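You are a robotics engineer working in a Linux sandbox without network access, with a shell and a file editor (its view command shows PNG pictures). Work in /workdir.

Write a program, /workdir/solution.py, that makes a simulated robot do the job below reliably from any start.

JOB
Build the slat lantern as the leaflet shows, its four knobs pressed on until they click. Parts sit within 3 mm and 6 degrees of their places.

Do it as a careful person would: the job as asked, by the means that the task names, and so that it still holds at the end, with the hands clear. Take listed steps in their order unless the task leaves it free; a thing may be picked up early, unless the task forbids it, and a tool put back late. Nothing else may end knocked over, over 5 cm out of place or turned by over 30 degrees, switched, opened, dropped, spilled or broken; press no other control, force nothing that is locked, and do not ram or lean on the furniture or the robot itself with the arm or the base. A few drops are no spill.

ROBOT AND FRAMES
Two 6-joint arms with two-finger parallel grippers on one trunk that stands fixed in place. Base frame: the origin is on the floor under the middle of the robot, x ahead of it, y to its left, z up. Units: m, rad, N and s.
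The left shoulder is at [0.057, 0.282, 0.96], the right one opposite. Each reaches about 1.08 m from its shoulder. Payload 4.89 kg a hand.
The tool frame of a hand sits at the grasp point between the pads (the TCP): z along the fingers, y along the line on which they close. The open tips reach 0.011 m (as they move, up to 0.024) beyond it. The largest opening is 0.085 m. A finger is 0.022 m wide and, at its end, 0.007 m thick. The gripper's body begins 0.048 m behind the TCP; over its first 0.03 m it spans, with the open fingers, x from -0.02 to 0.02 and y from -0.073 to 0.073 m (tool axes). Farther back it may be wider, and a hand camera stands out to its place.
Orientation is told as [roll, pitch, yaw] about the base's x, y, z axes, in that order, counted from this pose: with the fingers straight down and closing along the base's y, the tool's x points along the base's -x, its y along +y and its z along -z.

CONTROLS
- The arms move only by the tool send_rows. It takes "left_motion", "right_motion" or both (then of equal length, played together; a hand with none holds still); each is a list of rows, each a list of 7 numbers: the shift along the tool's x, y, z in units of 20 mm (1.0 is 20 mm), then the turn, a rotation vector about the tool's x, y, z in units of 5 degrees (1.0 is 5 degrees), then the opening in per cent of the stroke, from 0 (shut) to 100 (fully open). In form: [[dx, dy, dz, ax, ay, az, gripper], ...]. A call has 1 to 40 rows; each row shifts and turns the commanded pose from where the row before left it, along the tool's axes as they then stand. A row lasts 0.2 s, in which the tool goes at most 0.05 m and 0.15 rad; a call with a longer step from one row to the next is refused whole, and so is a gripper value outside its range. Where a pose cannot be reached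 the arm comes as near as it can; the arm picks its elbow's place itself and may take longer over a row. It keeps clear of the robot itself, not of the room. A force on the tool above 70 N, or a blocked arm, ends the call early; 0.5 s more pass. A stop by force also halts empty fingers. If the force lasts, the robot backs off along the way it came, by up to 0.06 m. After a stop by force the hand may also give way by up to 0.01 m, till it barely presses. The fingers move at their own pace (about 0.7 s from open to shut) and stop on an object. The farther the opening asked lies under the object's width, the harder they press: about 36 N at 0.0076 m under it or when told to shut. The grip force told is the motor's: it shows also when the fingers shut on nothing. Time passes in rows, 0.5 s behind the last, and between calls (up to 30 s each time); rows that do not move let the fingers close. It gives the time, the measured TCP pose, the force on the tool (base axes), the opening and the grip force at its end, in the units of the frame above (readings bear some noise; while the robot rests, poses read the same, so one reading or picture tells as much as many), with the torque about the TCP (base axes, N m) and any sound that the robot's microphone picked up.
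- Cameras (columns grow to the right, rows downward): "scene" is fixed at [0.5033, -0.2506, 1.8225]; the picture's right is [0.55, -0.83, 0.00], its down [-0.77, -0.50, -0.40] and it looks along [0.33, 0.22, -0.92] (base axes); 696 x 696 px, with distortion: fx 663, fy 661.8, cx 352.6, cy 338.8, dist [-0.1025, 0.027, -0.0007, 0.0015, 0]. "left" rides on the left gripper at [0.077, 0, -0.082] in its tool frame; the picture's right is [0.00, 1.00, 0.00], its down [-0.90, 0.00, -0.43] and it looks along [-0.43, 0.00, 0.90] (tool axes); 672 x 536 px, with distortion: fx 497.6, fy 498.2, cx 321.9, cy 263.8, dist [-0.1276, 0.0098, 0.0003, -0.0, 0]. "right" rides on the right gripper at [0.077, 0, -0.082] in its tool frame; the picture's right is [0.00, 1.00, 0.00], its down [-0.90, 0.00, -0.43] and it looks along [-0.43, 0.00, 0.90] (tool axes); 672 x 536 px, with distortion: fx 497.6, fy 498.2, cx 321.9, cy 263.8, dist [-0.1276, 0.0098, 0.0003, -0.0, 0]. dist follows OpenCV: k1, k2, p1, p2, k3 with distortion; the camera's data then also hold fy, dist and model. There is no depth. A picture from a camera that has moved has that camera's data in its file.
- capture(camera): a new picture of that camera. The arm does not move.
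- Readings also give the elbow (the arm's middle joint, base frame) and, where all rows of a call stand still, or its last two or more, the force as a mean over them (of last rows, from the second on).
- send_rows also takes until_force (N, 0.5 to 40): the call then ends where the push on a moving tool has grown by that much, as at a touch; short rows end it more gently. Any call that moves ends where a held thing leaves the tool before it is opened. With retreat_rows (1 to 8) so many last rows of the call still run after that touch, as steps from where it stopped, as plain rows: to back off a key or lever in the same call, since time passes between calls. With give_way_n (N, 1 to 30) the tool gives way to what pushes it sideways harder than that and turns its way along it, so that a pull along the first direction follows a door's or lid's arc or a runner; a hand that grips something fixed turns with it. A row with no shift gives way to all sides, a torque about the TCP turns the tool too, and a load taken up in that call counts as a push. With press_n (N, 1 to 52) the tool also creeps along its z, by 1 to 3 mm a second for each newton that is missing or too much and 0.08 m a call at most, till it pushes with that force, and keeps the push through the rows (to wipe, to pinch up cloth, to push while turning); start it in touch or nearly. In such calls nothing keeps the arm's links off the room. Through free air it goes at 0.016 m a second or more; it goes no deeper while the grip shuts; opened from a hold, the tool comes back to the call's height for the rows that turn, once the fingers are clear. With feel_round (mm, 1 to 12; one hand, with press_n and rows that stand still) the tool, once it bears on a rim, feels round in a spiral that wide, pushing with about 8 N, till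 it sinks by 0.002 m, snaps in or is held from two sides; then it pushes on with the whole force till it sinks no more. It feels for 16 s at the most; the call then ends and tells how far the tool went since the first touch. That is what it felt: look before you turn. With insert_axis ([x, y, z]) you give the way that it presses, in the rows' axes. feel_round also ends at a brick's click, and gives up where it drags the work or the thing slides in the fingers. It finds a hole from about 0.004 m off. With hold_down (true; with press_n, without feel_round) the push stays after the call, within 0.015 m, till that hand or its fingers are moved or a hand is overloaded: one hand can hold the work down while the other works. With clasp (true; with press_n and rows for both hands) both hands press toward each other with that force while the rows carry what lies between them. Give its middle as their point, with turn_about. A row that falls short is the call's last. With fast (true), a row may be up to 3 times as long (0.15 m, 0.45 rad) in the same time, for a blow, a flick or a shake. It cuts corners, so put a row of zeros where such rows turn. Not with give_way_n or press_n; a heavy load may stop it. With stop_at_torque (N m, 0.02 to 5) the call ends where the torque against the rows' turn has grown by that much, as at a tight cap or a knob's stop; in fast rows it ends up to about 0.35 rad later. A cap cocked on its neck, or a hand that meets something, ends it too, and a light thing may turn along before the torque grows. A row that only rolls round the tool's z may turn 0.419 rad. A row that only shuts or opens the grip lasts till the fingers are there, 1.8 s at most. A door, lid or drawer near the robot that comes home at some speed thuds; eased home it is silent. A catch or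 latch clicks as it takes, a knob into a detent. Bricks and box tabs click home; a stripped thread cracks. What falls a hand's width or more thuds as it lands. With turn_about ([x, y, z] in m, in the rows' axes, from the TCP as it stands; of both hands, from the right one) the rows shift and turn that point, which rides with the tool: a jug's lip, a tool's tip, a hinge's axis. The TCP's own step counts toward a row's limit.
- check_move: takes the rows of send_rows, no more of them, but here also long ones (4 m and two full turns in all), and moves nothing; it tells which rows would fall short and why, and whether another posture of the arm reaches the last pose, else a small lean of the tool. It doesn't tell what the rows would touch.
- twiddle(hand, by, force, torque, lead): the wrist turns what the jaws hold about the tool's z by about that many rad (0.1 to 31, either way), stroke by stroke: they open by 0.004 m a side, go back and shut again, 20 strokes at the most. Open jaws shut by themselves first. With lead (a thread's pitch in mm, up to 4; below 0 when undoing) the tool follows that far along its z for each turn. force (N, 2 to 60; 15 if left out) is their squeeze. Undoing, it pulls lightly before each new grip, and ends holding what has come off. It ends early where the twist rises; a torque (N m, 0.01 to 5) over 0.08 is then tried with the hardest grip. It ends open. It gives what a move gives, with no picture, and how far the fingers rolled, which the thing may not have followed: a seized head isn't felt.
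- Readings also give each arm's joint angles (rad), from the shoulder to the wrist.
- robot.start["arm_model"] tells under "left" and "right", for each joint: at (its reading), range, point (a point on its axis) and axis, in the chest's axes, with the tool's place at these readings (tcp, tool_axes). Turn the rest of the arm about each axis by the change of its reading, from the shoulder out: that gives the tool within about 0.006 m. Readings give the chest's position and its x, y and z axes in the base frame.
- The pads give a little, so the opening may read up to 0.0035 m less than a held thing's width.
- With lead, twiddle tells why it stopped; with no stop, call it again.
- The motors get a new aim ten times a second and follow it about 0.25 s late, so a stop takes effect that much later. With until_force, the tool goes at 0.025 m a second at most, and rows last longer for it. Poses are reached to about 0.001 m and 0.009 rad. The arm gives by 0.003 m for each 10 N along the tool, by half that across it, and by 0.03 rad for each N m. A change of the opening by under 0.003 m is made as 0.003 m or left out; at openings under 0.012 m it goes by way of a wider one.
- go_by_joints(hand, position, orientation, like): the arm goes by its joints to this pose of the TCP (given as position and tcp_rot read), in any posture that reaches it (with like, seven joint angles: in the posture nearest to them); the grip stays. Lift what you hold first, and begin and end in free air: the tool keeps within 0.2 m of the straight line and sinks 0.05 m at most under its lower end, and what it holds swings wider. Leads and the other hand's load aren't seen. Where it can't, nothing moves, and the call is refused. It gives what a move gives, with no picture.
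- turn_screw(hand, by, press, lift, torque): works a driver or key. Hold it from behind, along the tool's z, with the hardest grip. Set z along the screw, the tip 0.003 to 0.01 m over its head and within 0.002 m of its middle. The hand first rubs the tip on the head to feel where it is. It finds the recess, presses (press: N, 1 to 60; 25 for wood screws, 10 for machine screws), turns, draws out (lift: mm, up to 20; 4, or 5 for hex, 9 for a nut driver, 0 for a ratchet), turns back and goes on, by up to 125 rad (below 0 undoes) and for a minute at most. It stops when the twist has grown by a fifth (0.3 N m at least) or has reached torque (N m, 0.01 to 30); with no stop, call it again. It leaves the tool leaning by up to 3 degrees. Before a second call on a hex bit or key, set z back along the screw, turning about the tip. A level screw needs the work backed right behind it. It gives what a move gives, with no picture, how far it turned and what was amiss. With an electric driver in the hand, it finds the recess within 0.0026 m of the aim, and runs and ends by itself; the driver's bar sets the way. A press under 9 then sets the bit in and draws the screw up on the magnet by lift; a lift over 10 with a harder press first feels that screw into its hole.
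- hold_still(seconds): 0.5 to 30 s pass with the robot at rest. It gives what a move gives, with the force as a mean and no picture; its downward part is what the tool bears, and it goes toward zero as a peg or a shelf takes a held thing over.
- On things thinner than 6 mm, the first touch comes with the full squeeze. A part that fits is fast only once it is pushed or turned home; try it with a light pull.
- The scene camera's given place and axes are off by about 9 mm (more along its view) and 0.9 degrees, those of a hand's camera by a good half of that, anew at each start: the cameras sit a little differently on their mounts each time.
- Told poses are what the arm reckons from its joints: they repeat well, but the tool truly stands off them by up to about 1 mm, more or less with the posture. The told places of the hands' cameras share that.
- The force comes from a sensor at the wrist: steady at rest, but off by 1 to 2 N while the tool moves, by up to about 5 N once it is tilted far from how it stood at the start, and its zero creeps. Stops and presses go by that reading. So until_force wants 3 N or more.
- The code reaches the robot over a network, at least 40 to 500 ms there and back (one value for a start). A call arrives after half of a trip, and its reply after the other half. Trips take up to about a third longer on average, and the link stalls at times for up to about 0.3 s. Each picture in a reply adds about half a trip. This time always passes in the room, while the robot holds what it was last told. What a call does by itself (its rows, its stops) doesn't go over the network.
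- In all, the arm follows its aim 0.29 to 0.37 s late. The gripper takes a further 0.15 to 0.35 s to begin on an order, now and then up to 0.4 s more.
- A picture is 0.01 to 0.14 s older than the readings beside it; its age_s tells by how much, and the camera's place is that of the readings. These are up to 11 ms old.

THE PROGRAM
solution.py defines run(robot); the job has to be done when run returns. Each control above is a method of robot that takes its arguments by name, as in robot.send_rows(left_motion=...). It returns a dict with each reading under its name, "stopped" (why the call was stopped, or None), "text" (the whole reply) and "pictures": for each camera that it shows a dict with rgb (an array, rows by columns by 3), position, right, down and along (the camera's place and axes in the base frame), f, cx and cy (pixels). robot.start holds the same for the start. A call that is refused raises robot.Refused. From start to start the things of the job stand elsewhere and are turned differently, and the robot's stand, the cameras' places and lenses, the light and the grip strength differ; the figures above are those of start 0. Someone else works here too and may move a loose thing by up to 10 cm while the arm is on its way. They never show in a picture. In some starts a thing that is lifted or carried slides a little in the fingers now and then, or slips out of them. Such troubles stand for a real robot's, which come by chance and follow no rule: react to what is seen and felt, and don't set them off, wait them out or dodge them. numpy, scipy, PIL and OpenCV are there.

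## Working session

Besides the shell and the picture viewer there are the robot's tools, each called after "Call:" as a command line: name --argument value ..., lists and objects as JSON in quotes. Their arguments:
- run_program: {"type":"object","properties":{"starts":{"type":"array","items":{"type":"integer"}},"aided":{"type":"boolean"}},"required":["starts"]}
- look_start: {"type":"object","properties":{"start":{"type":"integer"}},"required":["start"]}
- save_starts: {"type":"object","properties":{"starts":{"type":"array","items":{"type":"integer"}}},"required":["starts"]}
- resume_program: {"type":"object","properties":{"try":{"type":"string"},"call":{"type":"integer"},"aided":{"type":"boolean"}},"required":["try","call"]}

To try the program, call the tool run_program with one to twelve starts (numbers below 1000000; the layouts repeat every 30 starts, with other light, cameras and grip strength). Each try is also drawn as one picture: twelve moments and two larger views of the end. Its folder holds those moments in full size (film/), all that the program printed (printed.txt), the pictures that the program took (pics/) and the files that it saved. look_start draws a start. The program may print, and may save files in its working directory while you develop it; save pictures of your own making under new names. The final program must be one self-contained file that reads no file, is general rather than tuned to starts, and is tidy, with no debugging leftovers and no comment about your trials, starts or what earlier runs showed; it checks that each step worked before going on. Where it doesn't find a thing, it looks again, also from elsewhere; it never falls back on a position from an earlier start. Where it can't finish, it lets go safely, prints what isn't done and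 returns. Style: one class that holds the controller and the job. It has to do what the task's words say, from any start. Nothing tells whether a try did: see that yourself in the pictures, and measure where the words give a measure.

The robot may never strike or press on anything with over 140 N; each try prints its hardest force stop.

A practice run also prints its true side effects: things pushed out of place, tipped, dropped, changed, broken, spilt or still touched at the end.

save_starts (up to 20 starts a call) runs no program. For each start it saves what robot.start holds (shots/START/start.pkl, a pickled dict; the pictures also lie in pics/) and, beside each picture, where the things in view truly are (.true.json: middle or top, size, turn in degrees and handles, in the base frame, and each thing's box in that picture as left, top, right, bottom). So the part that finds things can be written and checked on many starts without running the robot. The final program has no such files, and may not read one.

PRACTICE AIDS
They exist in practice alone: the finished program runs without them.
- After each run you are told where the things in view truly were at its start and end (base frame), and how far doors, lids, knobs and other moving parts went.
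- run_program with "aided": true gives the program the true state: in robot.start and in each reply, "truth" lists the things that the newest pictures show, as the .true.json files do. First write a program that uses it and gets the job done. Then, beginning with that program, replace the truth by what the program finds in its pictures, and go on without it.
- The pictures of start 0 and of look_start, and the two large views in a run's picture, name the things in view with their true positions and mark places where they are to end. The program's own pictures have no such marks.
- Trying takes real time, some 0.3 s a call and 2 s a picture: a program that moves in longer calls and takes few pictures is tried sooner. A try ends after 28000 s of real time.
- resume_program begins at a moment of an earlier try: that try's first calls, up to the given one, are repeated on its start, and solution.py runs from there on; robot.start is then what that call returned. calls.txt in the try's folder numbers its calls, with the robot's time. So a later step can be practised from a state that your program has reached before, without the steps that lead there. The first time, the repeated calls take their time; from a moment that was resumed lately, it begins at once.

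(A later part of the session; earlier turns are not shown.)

```bash
cd /workdir/dev && ls -la && cat mk.sh && wc -l p*.py hook.py scen.py && cat p1_geometry.py p2_parts.py
```

```text
total 476
drwxr-xr-x 3 agent agent   4096 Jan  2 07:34 .
drwxr-xr-x 9 agent agent   4096 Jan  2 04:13 ..
-rw-r--r-- 1 agent agent   3904 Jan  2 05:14 dv.py
-rw-r--r-- 1 agent agent  20980 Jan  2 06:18 e1.py
-rw-r--r-- 1 agent agent  18773 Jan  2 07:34 e2.py
-rw-r--r-- 1 agent agent    290 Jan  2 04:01 ed.py
-rw-r--r-- 1 agent agent   1595 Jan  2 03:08 ex4.py
-rw-r--r-- 1 agent agent   3362 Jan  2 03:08 ex_lib.py
-rw-r--r-- 1 agent agent   5671 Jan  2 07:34 hook.py
-rw-r--r-- 1 agent agent 141845 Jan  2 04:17 layouts.pkl
-rwxr-xr-x 1 agent agent    198 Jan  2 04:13 mk.sh
-rw-r--r-- 1 agent agent   2931 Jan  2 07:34 mock.py
-rw-r--r-- 1 agent agent   1579 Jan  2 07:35 mock2.py
drwxr-xr-x 2 agent agent   4096 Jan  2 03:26 old
-rw-r--r-- 1 agent agent   1039 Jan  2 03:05 ortho.py
-rw-r--r-- 1 agent agent   9651 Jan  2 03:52 p1_geometry.py
-rw-r--r-- 1 agent agent   8823 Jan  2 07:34 p2_parts.py
-rw-r--r-- 1 agent agent  10431 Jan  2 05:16 p3_vision.py
-rw-r--r-- 1 agent agent  17232 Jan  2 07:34 p4_search.py
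-rw-r--r-- 1 agent agent  10202 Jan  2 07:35 p5_arm.py
-rw-r--r-- 1 agent agent  42467 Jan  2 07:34 p6_job.py
-rw-r--r-- 1 agent agent  34155 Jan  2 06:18 p6_job.v4.bak
-rw-r--r-- 1 agent agent   1429 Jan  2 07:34 scen.py
-rw-r--r-- 1 agent agent    790 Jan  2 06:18 sup.py
-rw-r--r-- 1 agent agent   1535 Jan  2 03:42 sv.py
-rw-r--r-- 1 agent agent    395 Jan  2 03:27 t10.py
-rw-r--r-- 1 agent agent   1404 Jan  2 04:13 t11.py
-rw-r--r-- 1 agent agent    542 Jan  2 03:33 t12.py
-rw-r--r-- 1 agent agent   1022 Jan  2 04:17 t13.out
-rw-r--r-- 1 agent agent    595 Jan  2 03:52 t13.py
-rw-r--r-- 1 agent agent    315 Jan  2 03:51 t14.py
-rw-r--r-- 1 agent agent    796 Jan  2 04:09 t15.py
-rw-r--r-- 1 agent agent    961 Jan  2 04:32 t20.py
-rw-r--r-- 1 agent agent   1095 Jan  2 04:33 t21.py
-rw-r--r-- 1 agent agent   1308 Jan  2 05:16 t22.py
-rw-r--r-- 1 agent agent   1355 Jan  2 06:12 t23.py
-rw-r--r-- 1 agent agent    625 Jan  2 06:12 t24.py
-rw-r--r-- 1 agent agent    536 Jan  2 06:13 t25.py
-rw-r--r-- 1 agent agent    680 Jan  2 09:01 t26.py
-rw-r--r-- 1 agent agent   1650 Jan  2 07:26 t27.py
-rw-r--r-- 1 agent agent    567 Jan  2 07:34 t28.py
-rw-r--r-- 1 agent agent   1979 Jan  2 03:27 t8.py
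-rw-r--r-- 1 agent agent   1043 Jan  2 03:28 t9.py
-rwxr-xr-x 1 agent agent    464 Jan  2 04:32 tr.sh
-rw-r--r-- 1 agent agent   1618 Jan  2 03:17 util.py
#!/bin/bash
cd /workdir/dev
if [ "$1" = final ]; then cat p[1-9]_*.py > ../solution.py; else cat p[1-9]_*.py hook.py > ../solution.py; fi
python -m py_compile ../solution.py && wc -l ../solution.py
   244 p1_geometry.py
   184 p2_parts.py
   200 p3_vision.py
   306 p4_search.py
   194 p5_arm.py
   799 p6_job.py
    96 hook.py
    31 scen.py
  2054 total
"""Builds the slat lantern with two arms, guided by the hand cameras and by touch."""
import functools
import itertools
from types import SimpleNamespace as Record

import cv2
import numpy as np
from scipy.spatial.transform import Rotation

MM = 0.001
DEG = np.pi / 180
X, Y, Z = np.eye(3)


# ---------------------------------------------------------------- poses (4 x 4 matrices)

def shift(x=0.0, y=0.0, z=0.0):
    pose = np.eye(4)
    pose[:3, 3] = x, y, z
    return pose


def turn(axis, angle):
    pose = np.eye(4)
    pose[:3, :3] = cv2.Rodrigues(np.asarray(axis, float) * angle)[0]
    return pose


def screw(twist):
    """The pose of a shift (first three numbers) and a rotation vector (last three)."""
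    return shift(*twist[:3]) @ turn(twist[3:], 1.0)


def twist_of(pose):
    return np.r_[pose[:3, 3], Rotation.from_matrix(pose[:3, :3]).as_rotvec()]


def inv(pose):
    out = np.eye(4)
    out[:3, :3] = pose[:3, :3].T
    out[:3, 3] = -pose[:3, :3].T @ pose[:3, 3]
    return out


def apply(pose, points):
    """Points moved by one pose, or by each of several."""
    origin = pose[..., :3, 3]
    return np.asarray(points) @ np.swapaxes(pose[..., :3, :3], -1, -2) + (origin if pose.ndim == 2 else origin[:, None])


def spot(pose):
    return pose[:3, 3].copy()


def moved_to(pose, point):
    out = pose.copy()
    out[:3, 3] = point
    return out


def raised(pose, height):
    return shift(z=height) @ pose


def heading(pose):
    return np.arctan2(pose[1, 0], pose[0, 0])


def lean(pose):
    return np.arccos(np.clip(abs(pose[2, 2]), 0, 1))


def angle_between(a, b):
    return np.arccos(np.clip((np.sum(a[:3, :3] * b[:3, :3]) - 1) / 2, -1, 1))


def norm(v):
    return np.linalg.norm(v, axis=-1)


def unit(v):
    return v / np.maximum(norm(v), 1e-12)[..., None]


# ---------------------------------------------------------------- shapes
# A shape has solids (boxes and cylinders) and balls that fill them, for hiding and clearance;
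# edges (points with tangents); and lathes (round surfaces, whose outline depends on the eye).

def box(x, y, z, paint=None, pose=np.eye(4)):
    lo, hi = np.sort(np.array([x, y, z], float)).T * MM
    return Record(pose=pose @ shift(*(lo + hi) / 2), half=(hi - lo) / 2, round=False, paint=paint)


def rod(radius, z, paint=None, pose=np.eye(4)):
    half = np.array([radius, radius, (z[1] - z[0]) / 2]) * MM
    return Record(pose=pose @ shift(z=(z[0] + z[1]) / 2 * MM), half=half, round=True, paint=paint)


def line(a, b, step=4.0, weight=1.0, trim=0.8):
    """Edge samples [point, tangent, weight] between two points given in mm."""
    a, b = np.array(a, float), np.array(b, float)
    length = norm(b - a)
    count = max(2, int(round(length / step)))
    along = trim + (np.arange(count) + 0.5) / count * (length - 2 * trim)
    tangent = (b - a) / length
    return np.c_[(a + along[:, None] * tangent) * MM, np.tile(tangent, (count, 1)), np.full(count, weight)]


def loop(corners, z, **options):
    return np.vstack([line((*a, z), (*b, z), **options) for a, b in zip(corners, np.roll(corners, -1, 0))])


def rectangle(half_x, half_y, x=0.0, y=0.0):
    return np.array([(-1, -1), (1, -1), (1, 1), (-1, 1)]) * (half_x, half_y) + (x, y)


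def prism(corners, z, foot=0.3, **options):
    """The edges of an upright prism; those of its foot lie in shadow and count less."""
    uprights = [line((*c, z[0]), (*c, z[1]), **options) for c in corners]
    return np.vstack([loop(corners, z[1], **options), loop(corners, z[0], **{**options, "weight": foot}), *uprights])


def circle(radius, z, x=0.0, y=0.0, count=40, weight=1.0, pose=np.eye(4)):
    a = (np.arange(count) + 0.5) * 2 * np.pi / count
    points = np.c_[x + radius * np.cos(a), y + radius * np.sin(a), np.full(count, z)] * MM
    return np.c_[apply(pose, points), np.c_[-np.sin(a), np.cos(a), 0 * a] @ pose[:3, :3].T, np.full(count, weight)]


def lathe(profile, step=2.0, pose=np.eye(4)):
    """A round surface from its profile, a list of (radius, height) in mm."""
    profile = np.array(profile, float)
    samples = np.vstack([line((a[0], 0, a[1]), (b[0], 0, b[1]), step, trim=0) for a, b in zip(profile, profile[1:])])
    normals = unit(np.diff(profile, axis=0))[:, ::-1] * (1, -1)
    return Record(pose=pose, r=samples[:, 0], z=samples[:, 2], dr=samples[:, 3], dz=samples[:, 5],
                  bends=[(circle(*bend), below, above) for bend, below, above in zip(profile[1:-1], normals, normals[1:])])


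def balls_in(solid, largest):
    """Balls [centre, radius] that fill a solid's outer layer."""
    radius = min(solid.half.min(), largest)
    core = solid.half - radius
    axes = [np.linspace(-c, c, int(np.ceil(2 * c / max(1.7 * radius, 0.75 * largest) - 1e-6)) + 1) for c in core]
    centres = np.array(list(itertools.product(*axes)))
    centres = centres[(np.abs(centres) > core - 1e-6).any(1)]
    if solid.round:
        centres[:, :2] = unit(centres[:, :2]) * np.abs(centres[:, :2]).max(1, keepdims=True)
    return np.c_[apply(solid.pose, centres), np.full(len(centres), radius)]


def shape(solids, edges=(), lathes=(), ball=8 * MM):
    balls = [balls_in(solid, ball) for solid in solids]
    return Record(solids=pack(solids), paints=[solid.paint for solid in solids], lathes=lathes,
                  edges=np.vstack([np.zeros((0, 7)), *edges]), balls=np.vstack(balls),
                  ball_paints=np.repeat([str(solid.paint) for solid in solids], [len(b) for b in balls]))


def pack(solids):
    return Record(pose=np.array([s.pose for s in solids]).reshape(-1, 4, 4),
                  half=np.array([s.half for s in solids]).reshape(-1, 3),
                  round=np.array([s.round for s in solids], bool))


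def solids_of(things):
    """The solids of these things, in the frame that their poses are given in."""
    if not things:
        return pack([])
    return Record(pose=np.concatenate([t.pose @ t.shape.solids.pose for t in things]),
                  half=np.concatenate([t.shape.solids.half for t in things]),
                  round=np.concatenate([t.shape.solids.round for t in things]))


def carried_balls(pose, form):
    return np.c_[apply(pose, form.balls[:, :3]), form.balls[:, 3]]


def moved_edges(pose, edges):
    return np.c_[apply(pose, edges[:, :3]), edges[:, 3:6] @ pose[:3, :3].T, edges[:, 6]]


def merged(things):
    """One shape for several things, in the frame of the first."""
    parts = [Record(shape=t.shape, pose=inv(things[0].pose) @ t.pose) for t in things]
    return Record(solids=solids_of(parts), paints=[paint for p in parts for paint in p.shape.paints],
                  lathes=[Record(**{**vars(surface), "pose": p.pose @ surface.pose}) for p in parts for surface in p.shape.lathes],
                  edges=np.vstack([moved_edges(p.pose, p.shape.edges) for p in parts]),
                  balls=np.vstack([carried_balls(p.pose, p.shape) for p in parts]),
                  ball_paints=np.concatenate([p.shape.ball_paints for p in parts]))


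def local_points(solids, points):
    """Points in the frame of each solid: an array of solids by points by 3."""
    return (points[None] - solids.pose[:, None, :3, 3]) @ solids.pose[:, :3, :3]


def distances(solids, points):
    """Signed distances, solids by points."""
    p = np.abs(local_points(solids, points))
    q = p - solids.half[:, None]
    q[solids.round, :, 0] = norm(p[solids.round, :, :2]) - solids.half[solids.round, None, 0]
    q[solids.round, :, 1] = -1
    return norm(np.maximum(q, 0)) + np.minimum(q.max(-1), 0)


def hidden(solids, eye, points, grow):
    """Which points the solids, grown by so much, hide from the eye."""
    if not len(solids.half) or not len(points):
        return np.zeros(len(points), bool)
    start = local_points(solids, eye[None])
    ray = local_points(solids, points) - start
    ray[np.abs(ray) < 1e-9] = 1e-9
    half = solids.half[:, None] + grow
    a, b = (-half - start) / ray, (half - start) / ray
    enter, leave = np.minimum(a, b).max(-1), np.maximum(a, b).min(-1)
    r = solids.round
    if r.any():
        s, d = start[r, :, :2], ray[r, :, :2]
        dd, sd = (d * d).sum(-1), (s * d).sum(-1)
        square = sd * sd - dd * ((s * s).sum(-1) - half[r, :, 0] ** 2)
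        root = np.sqrt(np.maximum(square, 0))
        enter[r] = np.maximum(enter[r], np.where(square > 0, (-sd - root) / dd, np.inf))
        leave[r] = np.minimum(leave[r], (-sd + root) / dd)
    return ((enter < leave) & (leave > 0) & (enter < 1 - (max(grow, 0) * 3) / norm(points - eye))).any(0)


def outline(form, eye):
    """The edge samples of a shape that can be seen from an eye given in its frame."""
    rows = [form.edges]
    for surface in form.lathes:
        e = apply(inv(surface.pose), eye)
        cosine = (surface.r + (e[2] - surface.z) * surface.dr / surface.dz) / max(norm(e[:2]), 1e-9)
        ok = np.abs(cosine) < 1
        r, z, dr, dz = surface.r[ok], surface.z[ok], surface.dr[ok], surface.dz[ok]
        found = []
        for side in (-1, 1):
            a = np.arctan2(e[1], e[0]) + side * np.arccos(cosine[ok])
            points = np.c_[r * np.cos(a), r * np.sin(a), z]
            tangents = unit(np.cross(np.c_[dz * np.cos(a), dz * np.sin(a), -dr], points - e))
            found.append(np.c_[points, tangents, np.ones(len(r))])
        for ring, below, above in surface.bends:
            sight = np.c_[((e - ring[:, :3])[:, :2] * unit(ring[:, :2])).sum(1), e[2] - ring[:, 2]]
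            found.append(ring[(sight @ below) * (sight @ above) < 0])
        rows.append(moved_edges(surface.pose, np.vstack(found)))
    rows = np.vstack(rows)
    return rows[~hidden(form.solids, eye, rows[:, :3], -0.15 * MM)]


# ---------------------------------------------------------------- the parts
# Shapes are given in mm. Each has its origin in the middle of its foot, a post at its shoulder.

TABLE_TOP = 0.74
BASE_TOP = 28 * MM
RECESS_DEPTH = 4 * MM
DISH_FLOOR = 4 * MM
POST_TOP = 120 * MM
TENON = 17 * MM
PIN = 26 * MM
GROOVE_FLOOR = 6 * MM
SLAT_HEIGHT = 39 * MM
FRAME_TOP = 12 * MM
SOCKETS = rectangle(55, 55)
POST_PLACES = [shift(x * MM, 0, 26 * MM) for x in (-93, -31, 31, 93)]
SLAT_PLACES = [shift(31 * k * MM, 0, 6 * MM) @ turn(Z, 90 * DEG) for k in range(-4, 5)]
LAYERS = "red", "yellow", "teal"


def base_shape():
    return shape([box((-75, 75), (-75, 75), (0, 28), "walnut")],
                 [prism(rectangle(74.9, 74.9), (0, 28), step=6), circle(26.85, 28, weight=0.5),
                  *[loop(rectangle(6.5, 6.5, *centre), 28, step=1.5, weight=2) for centre in SOCKETS]])


def post_shape(paint, grooves):
    """A post with a groove in its +x face and, if it has two, one in its +y face."""
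    p, g, b, top = 11.85, 3.8, 5.9, 120
    corners = [(-p, -p), (p, -p), *([(p, -g), (b, -g), (b, g), (p, g)] if grooves else []), (p, p)]
    plan = [((-p, b), (-p, b)), ((b, p), (-p, -g)), ((b, p), (g, p))]
    if grooves == 2:
        corners += [(g, p), (g, b), (-g, b), (-g, p)]
        plan += [((-p, -g), (b, p)), ((g, b), (b, p))]
    else:
        plan += [((-p, b), (b, p))]
    corners = np.array(corners + [(-p, p)])
    solids = [box(x, y, (0, top), paint) for x, y in plan]
    solids += [box((-6, 6), (-6, 6), (-17, 0), "beech"), rod(3.5, (top, 146), "beech")]
    edges = [loop(corners, top, step=1.2, trim=0.6), loop(corners, 0, step=1.2, trim=0.6, weight=0.7),
             *[line((*c, 0), (*c, top), weight=1 if np.abs(c).min() == p else 0.4) for c in corners],
             prism(rectangle(6, 6), (0, -17), foot=0.1, step=2, weight=0.5), circle(3.5, top, count=16, weight=0.5)]
    return shape(solids, edges, [lathe([(3.5, top), (3.5, 142.4), (1.3, 146)], 1.3)])


def slat_shape(paint):
    l, t, h = 48.2, 2.85, 39
    edges = [line((-l, y, z), (l, y, z), 3) for y in (-t, t) for z in (0, h)]
    edges += [line((x, -t, z), (x, t, z), 0.6) for x in (-l, l) for z in (0, h)]
    edges += [line((*c, 0), (*c, h), 2.5) for c in rectangle(l, t)]
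    return shape([box((-l, l), (-t, t), (0, h), paint)], edges)


def frame_shape():
    """The top frame; its handle runs along x."""
    handle = shift(z=50 * MM) @ turn(Y, 90 * DEG)
    solids = [box(x, y, (0, 12), "walnut") for s in (-1, 1) for x, y in (((-75, 75), (40 * s, 75 * s)), ((40 * s, 75 * s), (-40, 40)))]
    solids += [rod(8, (-31.5, 31.5), "beech", handle), rod(2, (-55, 55), None, handle),
               *[rod(2, (12, 50), None, shift(x * MM)) for x in (-55, 55)]]
    edges = [prism(rectangle(74.9, 74.9), (0, 12), step=5), prism(rectangle(40, 40), (0, 12), step=5),
             *[circle(4.2, 12, *centre, count=24) for centre in SOCKETS],
             *[circle(8, z, count=16, weight=0.5, pose=handle) for z in (-31.3, 31.3)]]
    return shape(solids, edges, [lathe([(8, -31), (8, 31)], 3, handle)])


def knob_shape():
    profile = [(9, 0), (10.93, 1.9), (10.93, 15.5), (8.5, 21), (5.3, 23.2), (0.5, 24)]
    return shape([rod(9, (0, 20), "brass"), rod(10.93, (1.9, 15.5), "brass"), rod(5.3, (20, 23.3), "brass")],
                 [circle(9, 0)], [lathe(profile, 1.2)], 5 * MM)


def dish_shape():
    return shape([rod(25.1, (0, 19.6), "brass"), rod(26, (0.9, 19.1), "brass")],
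                 [circle(20.15, 19.6, weight=0.6), circle(25.55, 19.55, count=50, weight=0.3)],
                 [lathe([(25.1, 0), (26, 0.9), (26, 19.1), (25.1, 20)])])


def candle_shape():
    return shape([rod(18.8, (0, 68.5), "wax"), rod(1, (68.5, 77))], [circle(18.7, 68.5, weight=0.7), circle(18.7, 0.8, weight=0.5)],
                 [lathe([(18.8, 1), (18.8, 68)], 3)])


def post_rack_shape():
    return shape([box((-125, 125), (-28, 28), (0, 26), "beech")], [prism(rectangle(124.8, 27.9), (0, 25.8))])


def slat_rack_shape():
    return shape([box((-140, 140), (-57, 57), (0, 16), "beech")], [prism(rectangle(139.8, 56.9), (0, 15.7))], ball=12 * MM)


def leaflet_shape():
    """A board that leans back along +x from its lower edge, on a prop."""
    board = shift(z=5.5 * MM) @ turn(Y, 30 * DEG)
    corners = apply(board, np.array([(0, -210, 0), (0, 210, 0), (0, 210, 297), (0, -210, 297)]) * MM) / MM
    return shape([box((0, 4), (-210, 210), (0, 297), "paper", board), box((100, 180), (-210, 210), (0, 160))],
                 [line(a, b, 8) for a, b in zip(corners, np.roll(corners, -1, 0))], ball=0.04)


def table_shape():
    """The table top, from the middle of its near edge, and the wall beyond its right end."""
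    return shape([box((0, 700), (-698, 698), (-60, 0)), box((-900, 900), (-790, -1000), (-700, 1500))],
                 [line((0, -690, 0), (0, 690, 0), 20), *[line((10, y, 0), (500, y, 0), 8) for y in (-698, 698)]], ball=1)


def tip_reach(width):
    """How far the fingertips stand out beyond the TCP at this opening."""
    return np.sqrt((57.15 * MM) ** 2 - (width / 2 - 5.67 * MM) ** 2) - 32.66 * MM


@functools.lru_cache(256)
def gripper_shape(width):
    """The gripper in its tool frame, with the edges of the finger pads."""
    tip = tip_reach(width) / MM
    solids = [box((-19, 19), (-24, 24), (-48, -66)), box((-19, 19), (-43, 43), (-66, -97)),
              box((-54, -35), (-18, 18), (-84, -130))]
    edges = []
    for side in (-1, 1):
        face, skin, outer, spine, knuckle = side * (width / 2 / MM + np.array([0.05, 1.65, 6.65, 13, 32]))
        solids += [box((-11, 11), (face, outer), (tip - 37.7, tip - 2)), box((-8, 8), (face, outer), (tip - 6.6, tip)),
                   box((-7.5, 7.5), (outer, spine), (tip - 40, tip - 6.5)), box((-13, 13), (face + side, spine + side * 2), (tip - 39, -55)),
                   box((-13, 13), (spine, knuckle), (tip - 42, tip - 56))]
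        top, foot = np.array([knuckle - side * 5, tip - 51]), np.array([side * 62, -78])
        slant = turn(X, np.arctan2(*(top - foot) * (-1, 1)))
        solids.append(box((-14, 14), (-7, 7), (-7, norm(top - foot) + 3), pose=shift(0, *foot * MM) @ slant))
        edges += [line((11, skin, tip - 32.7), (11, skin, tip - 4.8), 1), line((11, outer, tip - 29.7), (11, outer, tip - 4.8), 1),
                  line((9.4, face, tip - 1.22), (9.4, outer, tip - 1.22), 0.5), line((-11, face, tip - 37.66), (-11, face, tip - 4.8), 1),
                  line((-6.2, face, tip), (6.2, face, tip), 1), line((-11, face, tip - 37.66), (-11, skin + side * 1.5, tip - 37.66), 0.5, trim=0.5)]
    return shape(solids, edges, ball=9 * MM)


CAMERA_MOUNT = shift(0.077, 0, -0.082) @ turn(Y, -25.5 * DEG) @ turn(Z, 90 * DEG)
CAMERA = shape([box((-13, 13), (-13, 13), (-26, 0)), box((-6, 6), (0, 50), (-27, -15))])
UPRIGHT = np.eye(4)
LYING = {"candle": shift(-34 * MM, 0, 19 * MM) @ turn(Y, 90 * DEG), "knob": shift(-11 * MM, 0, 11 * MM) @ turn(Y, 90 * DEG),
         "post": shift(-60 * MM, 0, 12 * MM) @ turn(Y, 90 * DEG), "slat": shift(0, 19.5 * MM, 2.85 * MM) @ turn(X, 90 * DEG)}
ON_END = shift(-19.5 * MM, 0, 48.2 * MM) @ turn(Y, 90 * DEG)


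def kind(form, *rests):
    """A kind of thing. Each rest is a way in which it lies on the table, with the range of headings to try (degrees)."""
    return Record(shape=form, rests=rests)


def round_kind(form, lying):
    return kind(form, (UPRIGHT, 0, 0), *[(lying, yaw, yaw) for yaw in range(0, 360, 20)])


KINDS = {
    "table": kind(table_shape()),
    "leaflet": kind(leaflet_shape(), (UPRIGHT, -28, 30)),
    "base": kind(base_shape(), (UPRIGHT, -45, 45)),
    "frame": kind(frame_shape(), (UPRIGHT, 0, 180)),
    "post rack": kind(post_rack_shape(), (UPRIGHT, -90, 90)),
    "slat rack": kind(slat_rack_shape(), (UPRIGHT, -90, 90)),
    "dish": kind(dish_shape(), (UPRIGHT, 0, 0)),
    "candle": round_kind(candle_shape(), LYING["candle"]),
    "knob": round_kind(knob_shape(), LYING["knob"]),
    "corner post": kind(post_shape("white", 2)),
    "door post": kind(post_shape("walnut", 1)),
    "any post": kind(post_shape("any post", 0)),
    "any slat": kind(slat_shape("any slat")),
    **{f"{paint} slat": kind(slat_shape(paint)) for paint in LAYERS},
}
ROUND = "dish", "candle", "knob"
STOCK = {"post rack": ("any post", POST_PLACES), "slat rack": ("any slat", SLAT_PLACES)}


def new_thing(name, pose, on=None):
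    """A thing on the table, or on another thing that it moves with."""
    return Record(name=name, shape=KINDS[name].shape, pose=pose, on=on)


def family(thing):
    return thing.name.split()[-1]


def fallen(thing):
    return lean(thing.pose) > 20 * DEG


def flipped(thing, pose):
    """The pose of a post or slat that fills the same room upside down."""
    return pose @ shift(z=POST_TOP if family(thing) == "post" else SLAT_HEIGHT) @ turn(X, np.pi)
```

```bash
cd /workdir/dev && cat p3_vision.py
```

```text
# ---------------------------------------------------------------- fitting shapes to pictures

GAMMA = 2.2
FAINT_EDGE = 2.5     # grey levels a pixel
EDGE_NOISE = 1.0     # pixels; neighbouring samples err alike


def make_view(picture, tool, width, mount):
    """A hand camera's picture, with the pose and the opening of its hand."""
    rgb = picture["rgb"].astype(np.float32)
    return Record(rgb=rgb, image=cv2.GaussianBlur((rgb / 255) ** GAMMA, (0, 0), 0.6), edges=edge_field(rgb),
                  heed=np.ones(rgb.shape[:2], np.float32), upright_weight=1, paints=None,
                  focal=np.array([picture["f"], picture["fy"]]), centre=np.array([picture["cx"], picture["cy"]]), dist=picture["dist"],
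                  tool=tool, mount=mount, gripper=Record(shape=gripper_shape(round(width, 4)), pose=tool))


def project(view, points):
    """Pixels of points given in the camera's frame."""
    depth = np.maximum(points[..., 2], 1e-3)
    x, y = points[..., 0] / depth, points[..., 1] / depth
    k1, k2, p1, p2, k3 = view.dist
    r2 = np.minimum(x * x + y * y, 1.5)
    gain = 1 + r2 * (k1 + r2 * (k2 + r2 * k3))
    u = x * gain + 2 * p1 * x * y + p2 * (r2 + 2 * x * x)
    v = y * gain + p1 * (r2 + 2 * y * y) + 2 * p2 * x * y
    return np.stack([u, v], -1) * view.focal + view.centre


def camera_of(view):
    return view.tool @ view.mount.pose


def pixels_of(view, points):
    return project(view, apply(inv(camera_of(view)), points))


def in_picture(view, pixels, border):
    return ((pixels > border) & (pixels < np.array(view.image.shape[1::-1]) - 1 - border)).all(-1)


def sample(image, pixels):
    flat = pixels.reshape(-1, pixels.shape[-2], 2).astype(np.float32)
    out = cv2.remap(image, flat[..., 0], flat[..., 1], cv2.INTER_LINEAR, borderMode=cv2.BORDER_REPLICATE)
    return out.reshape(pixels.shape[:-1] + image.shape[2:])


def seen_edges(view, thing, others):
    """The edge samples of a thing that this view should show, with their pixels and normals."""
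    camera = camera_of(view)
    rows = outline(thing.shape, apply(inv(thing.pose), spot(camera)))
    to_camera = inv(camera) @ thing.pose
    pixels = project(view, apply(to_camera, rows[:, :3]))
    along = project(view, apply(to_camera, rows[:, :3] + rows[:, 3:6] * MM)) - pixels
    scale = view.focal[0] * MM / np.maximum(apply(to_camera, rows[:, :3])[:, 2], 1e-3)
    ok = in_picture(view, pixels, 5) & (norm(along) > 0.2 * scale)
    blockers = solids_of([t for t in [*others, view.gripper] if t is not thing])
    ok[ok] = ~hidden(blockers, spot(camera), apply(thing.pose, rows[ok, :3]), 0.6 * MM)
    along = unit(along[ok])
    return Record(view=view, points=rows[ok, :3], weight=rows[ok, 6] * np.maximum(view.upright_weight, along[:, 0] ** 2),
                  pixels=pixels[ok], normals=np.c_[-along[:, 1], along[:, 0]])


def match_edges(edges, span):
    """Finds for each sample the picture's edge within span pixels along its normal."""
    steps = np.arange(-np.ceil(span) - 1.5, np.ceil(span) + 1.6, 0.5)
    along = np.c_[edges.normals[:, 1], -edges.normals[:, 0]]
    grid = edges.pixels[:, None] + steps[None, :, None] * edges.normals[:, None]
    profile = sum(sample(edges.view.image, grid + k * along[:, None]) for k in (-1.5, -0.5, 0.5, 1.5)) / 4
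    heed = sample(edges.view.heed, grid[:, 2:-2])
    slope = norm(profile[:, 3:] - profile[:, :-3])
    slope = slope[:, 1:] + slope[:, :-1]
    grey = 255 * profile ** (1 / GAMMA)
    contrast = norm(grey[:, 5:-1] - grey[:, 1:-5]) / 2 * heed[:, 1:-1]
    offsets = steps[2:-2]
    middle = slope[:, 1:-1]
    peak = (middle >= slope[:, :-2]) & (middle > slope[:, 2:])
    merit = peak * np.sqrt(contrast) * np.exp(-0.5 * (offsets[1:-1] / (0.8 * span)) ** 2)
    best = merit.argmax(1)
    index = np.arange(len(best))
    a, b, c = slope[index, best], slope[index, best + 1], slope[index, best + 2]
    edges.offset = offsets[best + 1] + np.clip(0.25 * (c - a) / np.maximum(2 * b - a - c, 1e-9), -0.5, 0.5)
    edges.strength = np.where(merit.max(1) > 0, contrast[index, best], 0)
    edges.trust = np.clip((edges.strength - FAINT_EDGE) / (3 * FAINT_EDGE), 0, 1)
    edges.found = edges.pixels + edges.offset[:, None] * edges.normals


def fit(jobs, others=(), mount=None, spans=(5, 3, 2, 1.5)):
    """Moves things, and the camera on its mount if given, till their edges match the pictures.

    A job has a thing, its views, and the frame and spread (six numbers) in which it may move.
    Each job gets its support: the share of its edges that the pictures bear out.
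    """
    size = 6 * len(jobs) + 6
    spread = np.concatenate([job.spread for job in jobs] + [mount.spread if mount else np.zeros(6)])
    free = spread > 0
    state = np.zeros(size)
    starts = [job.thing.pose for job in jobs]
    mount_start = mount.pose if mount else None
    for span in spans:
        matched = []
            for view in job.views:
                edges = seen_edges(view, job.thing, others)
                if len(edges.points):
                    match_edges(edges, span)
                    matched.append((k, edges))
        for _ in range(3):
            normal = np.diag(1 / np.where(free, spread, 1) ** 2)
            pull = -normal @ state
            for k, edges in matched:
                job, view = jobs[k], edges.view
                to_camera = inv(camera_of(view))
                world = apply(job.thing.pose, edges.points)
                local = apply(to_camera, world)
                pixels = project(view, local)
                edges.miss = ((edges.found - pixels) * edges.normals).sum(1)
                slope = np.stack([((project(view, local + 1e-5 * axis) - pixels) * edges.normals).sum(1) / 1e-5
                                  for axis in (X, Y, Z)], 1)
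                rows = np.zeros((len(local), size))
                in_frame = slope @ (to_camera @ job.frame)[:3, :3]
                rows[:, 6 * k:6 * k + 6] = np.c_[in_frame, np.cross(apply(inv(job.frame), world) - state[6 * k:6 * k + 3], in_frame)]
                if mount is view.mount:
                    rows[:, -6:] = -np.c_[slope, np.cross(local, slope)]
                weight = edges.weight * edges.trust / (1 + (edges.miss / (0.25 * span)) ** 2) ** 2 / EDGE_NOISE ** 2
                normal += rows.T @ (rows * weight[:, None])
                pull += rows.T @ (weight * edges.miss)
            if free.any():
                state[free] += np.linalg.solve(normal[np.ix_(free, free)], pull[free])
                job.thing.pose = job.frame @ screw(state[6 * k:6 * k + 6]) @ inv(job.frame) @ starts[k]
            if mount:
                mount.pose = mount_start @ screw(state[-6:])
        job.edges = [edges for index, edges in matched if index == k]
        job.seen = sum(e.weight.sum() for e in job.edges)
        job.support = sum((e.weight * np.minimum(1, 3 * e.trust) * (np.abs(e.miss) < 1.0)).sum() for e in job.edges) / max(job.seen, 1e-6)
        job.change = state[6 * k:6 * k + 6]
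    return jobs


def job_for(thing, views, spread, frame=None):
    """A fitting job; the spread is given in mm and degrees, about the thing's foot in the base's axes."""
    frame = shift(*spot(thing.pose)) if frame is None else frame
    return Record(thing=thing, views=views, frame=frame, spread=np.array(spread) * np.repeat([MM, DEG], 3))


def align(job, others=(), steps=None):
    """Tries a grid of moves within the job's spread and keeps the one that lies best on edges."""
    edge_sets = [e for e in (seen_edges(view, job.thing, others) for view in job.views) if len(e.points)]
    if not edge_sets:
        return
    moves = []
    for edges in edge_sets:
        keep = slice(None, None, max(1, len(edges.points) * len(edge_sets) // 160))
        edges.points, edges.weight, edges.pixels, edges.normals = edges.points[keep], edges.weight[keep], edges.pixels[keep], edges.normals[keep]
        moves.append(np.stack([pixels_of(edges.view, apply(job.frame @ screw(0.01 * job.spread * axis) @ inv(job.frame) @ job.thing.pose, edges.points))
                               - edges.pixels for axis in np.eye(6)]) * 100)
    reach = np.max([np.percentile(norm(move), 80, axis=1) for move in moves], 0)
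    counts = np.minimum(np.ceil(reach / 1.6), 14).astype(int)
    while np.prod(2 * counts + 1) > 12000:
        counts[counts.argmax()] -= 1
    grid = np.array(list(itertools.product(*[np.linspace(-1, 1, 2 * n + 1) if n else [0.0] for n in counts])))
    score = 0
    for edges, move in zip(edge_sets, moves):
        pixels = edges.pixels + np.tensordot(grid, move, 1)
        field = sample(edges.view.edges, pixels)
        nx, ny = edges.normals.T
        across = np.sqrt(np.maximum(field[..., 0] * nx * nx + 2 * field[..., 1] * nx * ny + field[..., 2] * ny * ny, 0))
        score = score + (across / (across + 4 * FAINT_EDGE) * in_picture(edges.view, pixels, 1)) @ edges.weight
    best = grid[(score * (1 - 0.03 * (grid ** 2).mean(1))).argmax()]
    job.thing.pose = job.frame @ screw(best * job.spread) @ inv(job.frame) @ job.thing.pose


def edge_field(image):
    """The colour gradient's structure tensor (xx, xy, yy) at each pixel."""
    smooth = cv2.GaussianBlur(image, (0, 0), 1.0)
    gx, gy = cv2.Scharr(smooth, -1, 1, 0) / 32, cv2.Scharr(smooth, -1, 0, 1) / 32
    return np.dstack([(gx * gx).sum(2), (gx * gy).sum(2), (gy * gy).sum(2)])


def calibrate(views):
    """Finds where a hand's camera sits, from the finger pads in its pictures; tells how well they fit."""
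    mount = views[0].mount
    pads = Record(shape=views[0].gripper.shape, pose=np.eye(4))
    in_tool = [Record(**{**vars(view), "tool": np.eye(4), "gripper": pads}) for view in views]
    mount.spread = np.repeat([4 * MM, 0.6 * DEG], 3)
    best = 0, CAMERA_MOUNT
    for height in (0, 8, -8, 16, -16, 4, -4, 12, -12):
        mount.pose = shift(z=height * MM) @ CAMERA_MOUNT
        for spread in ((12, 12, 6), (3, 2, 5), (1, 1, 2)):
            align(job_for(pads, in_tool, [*spread, 0, 0, 0]))
            mount.pose, pads.pose = inv(pads.pose) @ mount.pose, np.eye(4)
        job, = fit([job_for(pads, in_tool, [0] * 6)], mount=mount, spans=(5, 4, 3, 2, 1.5))
        best = max(best, (job.support, mount.pose), key=lambda entry: entry[0])
        if best[0] > 0.95:
            break
    mount.pose = best[1]
    return best[0]
```

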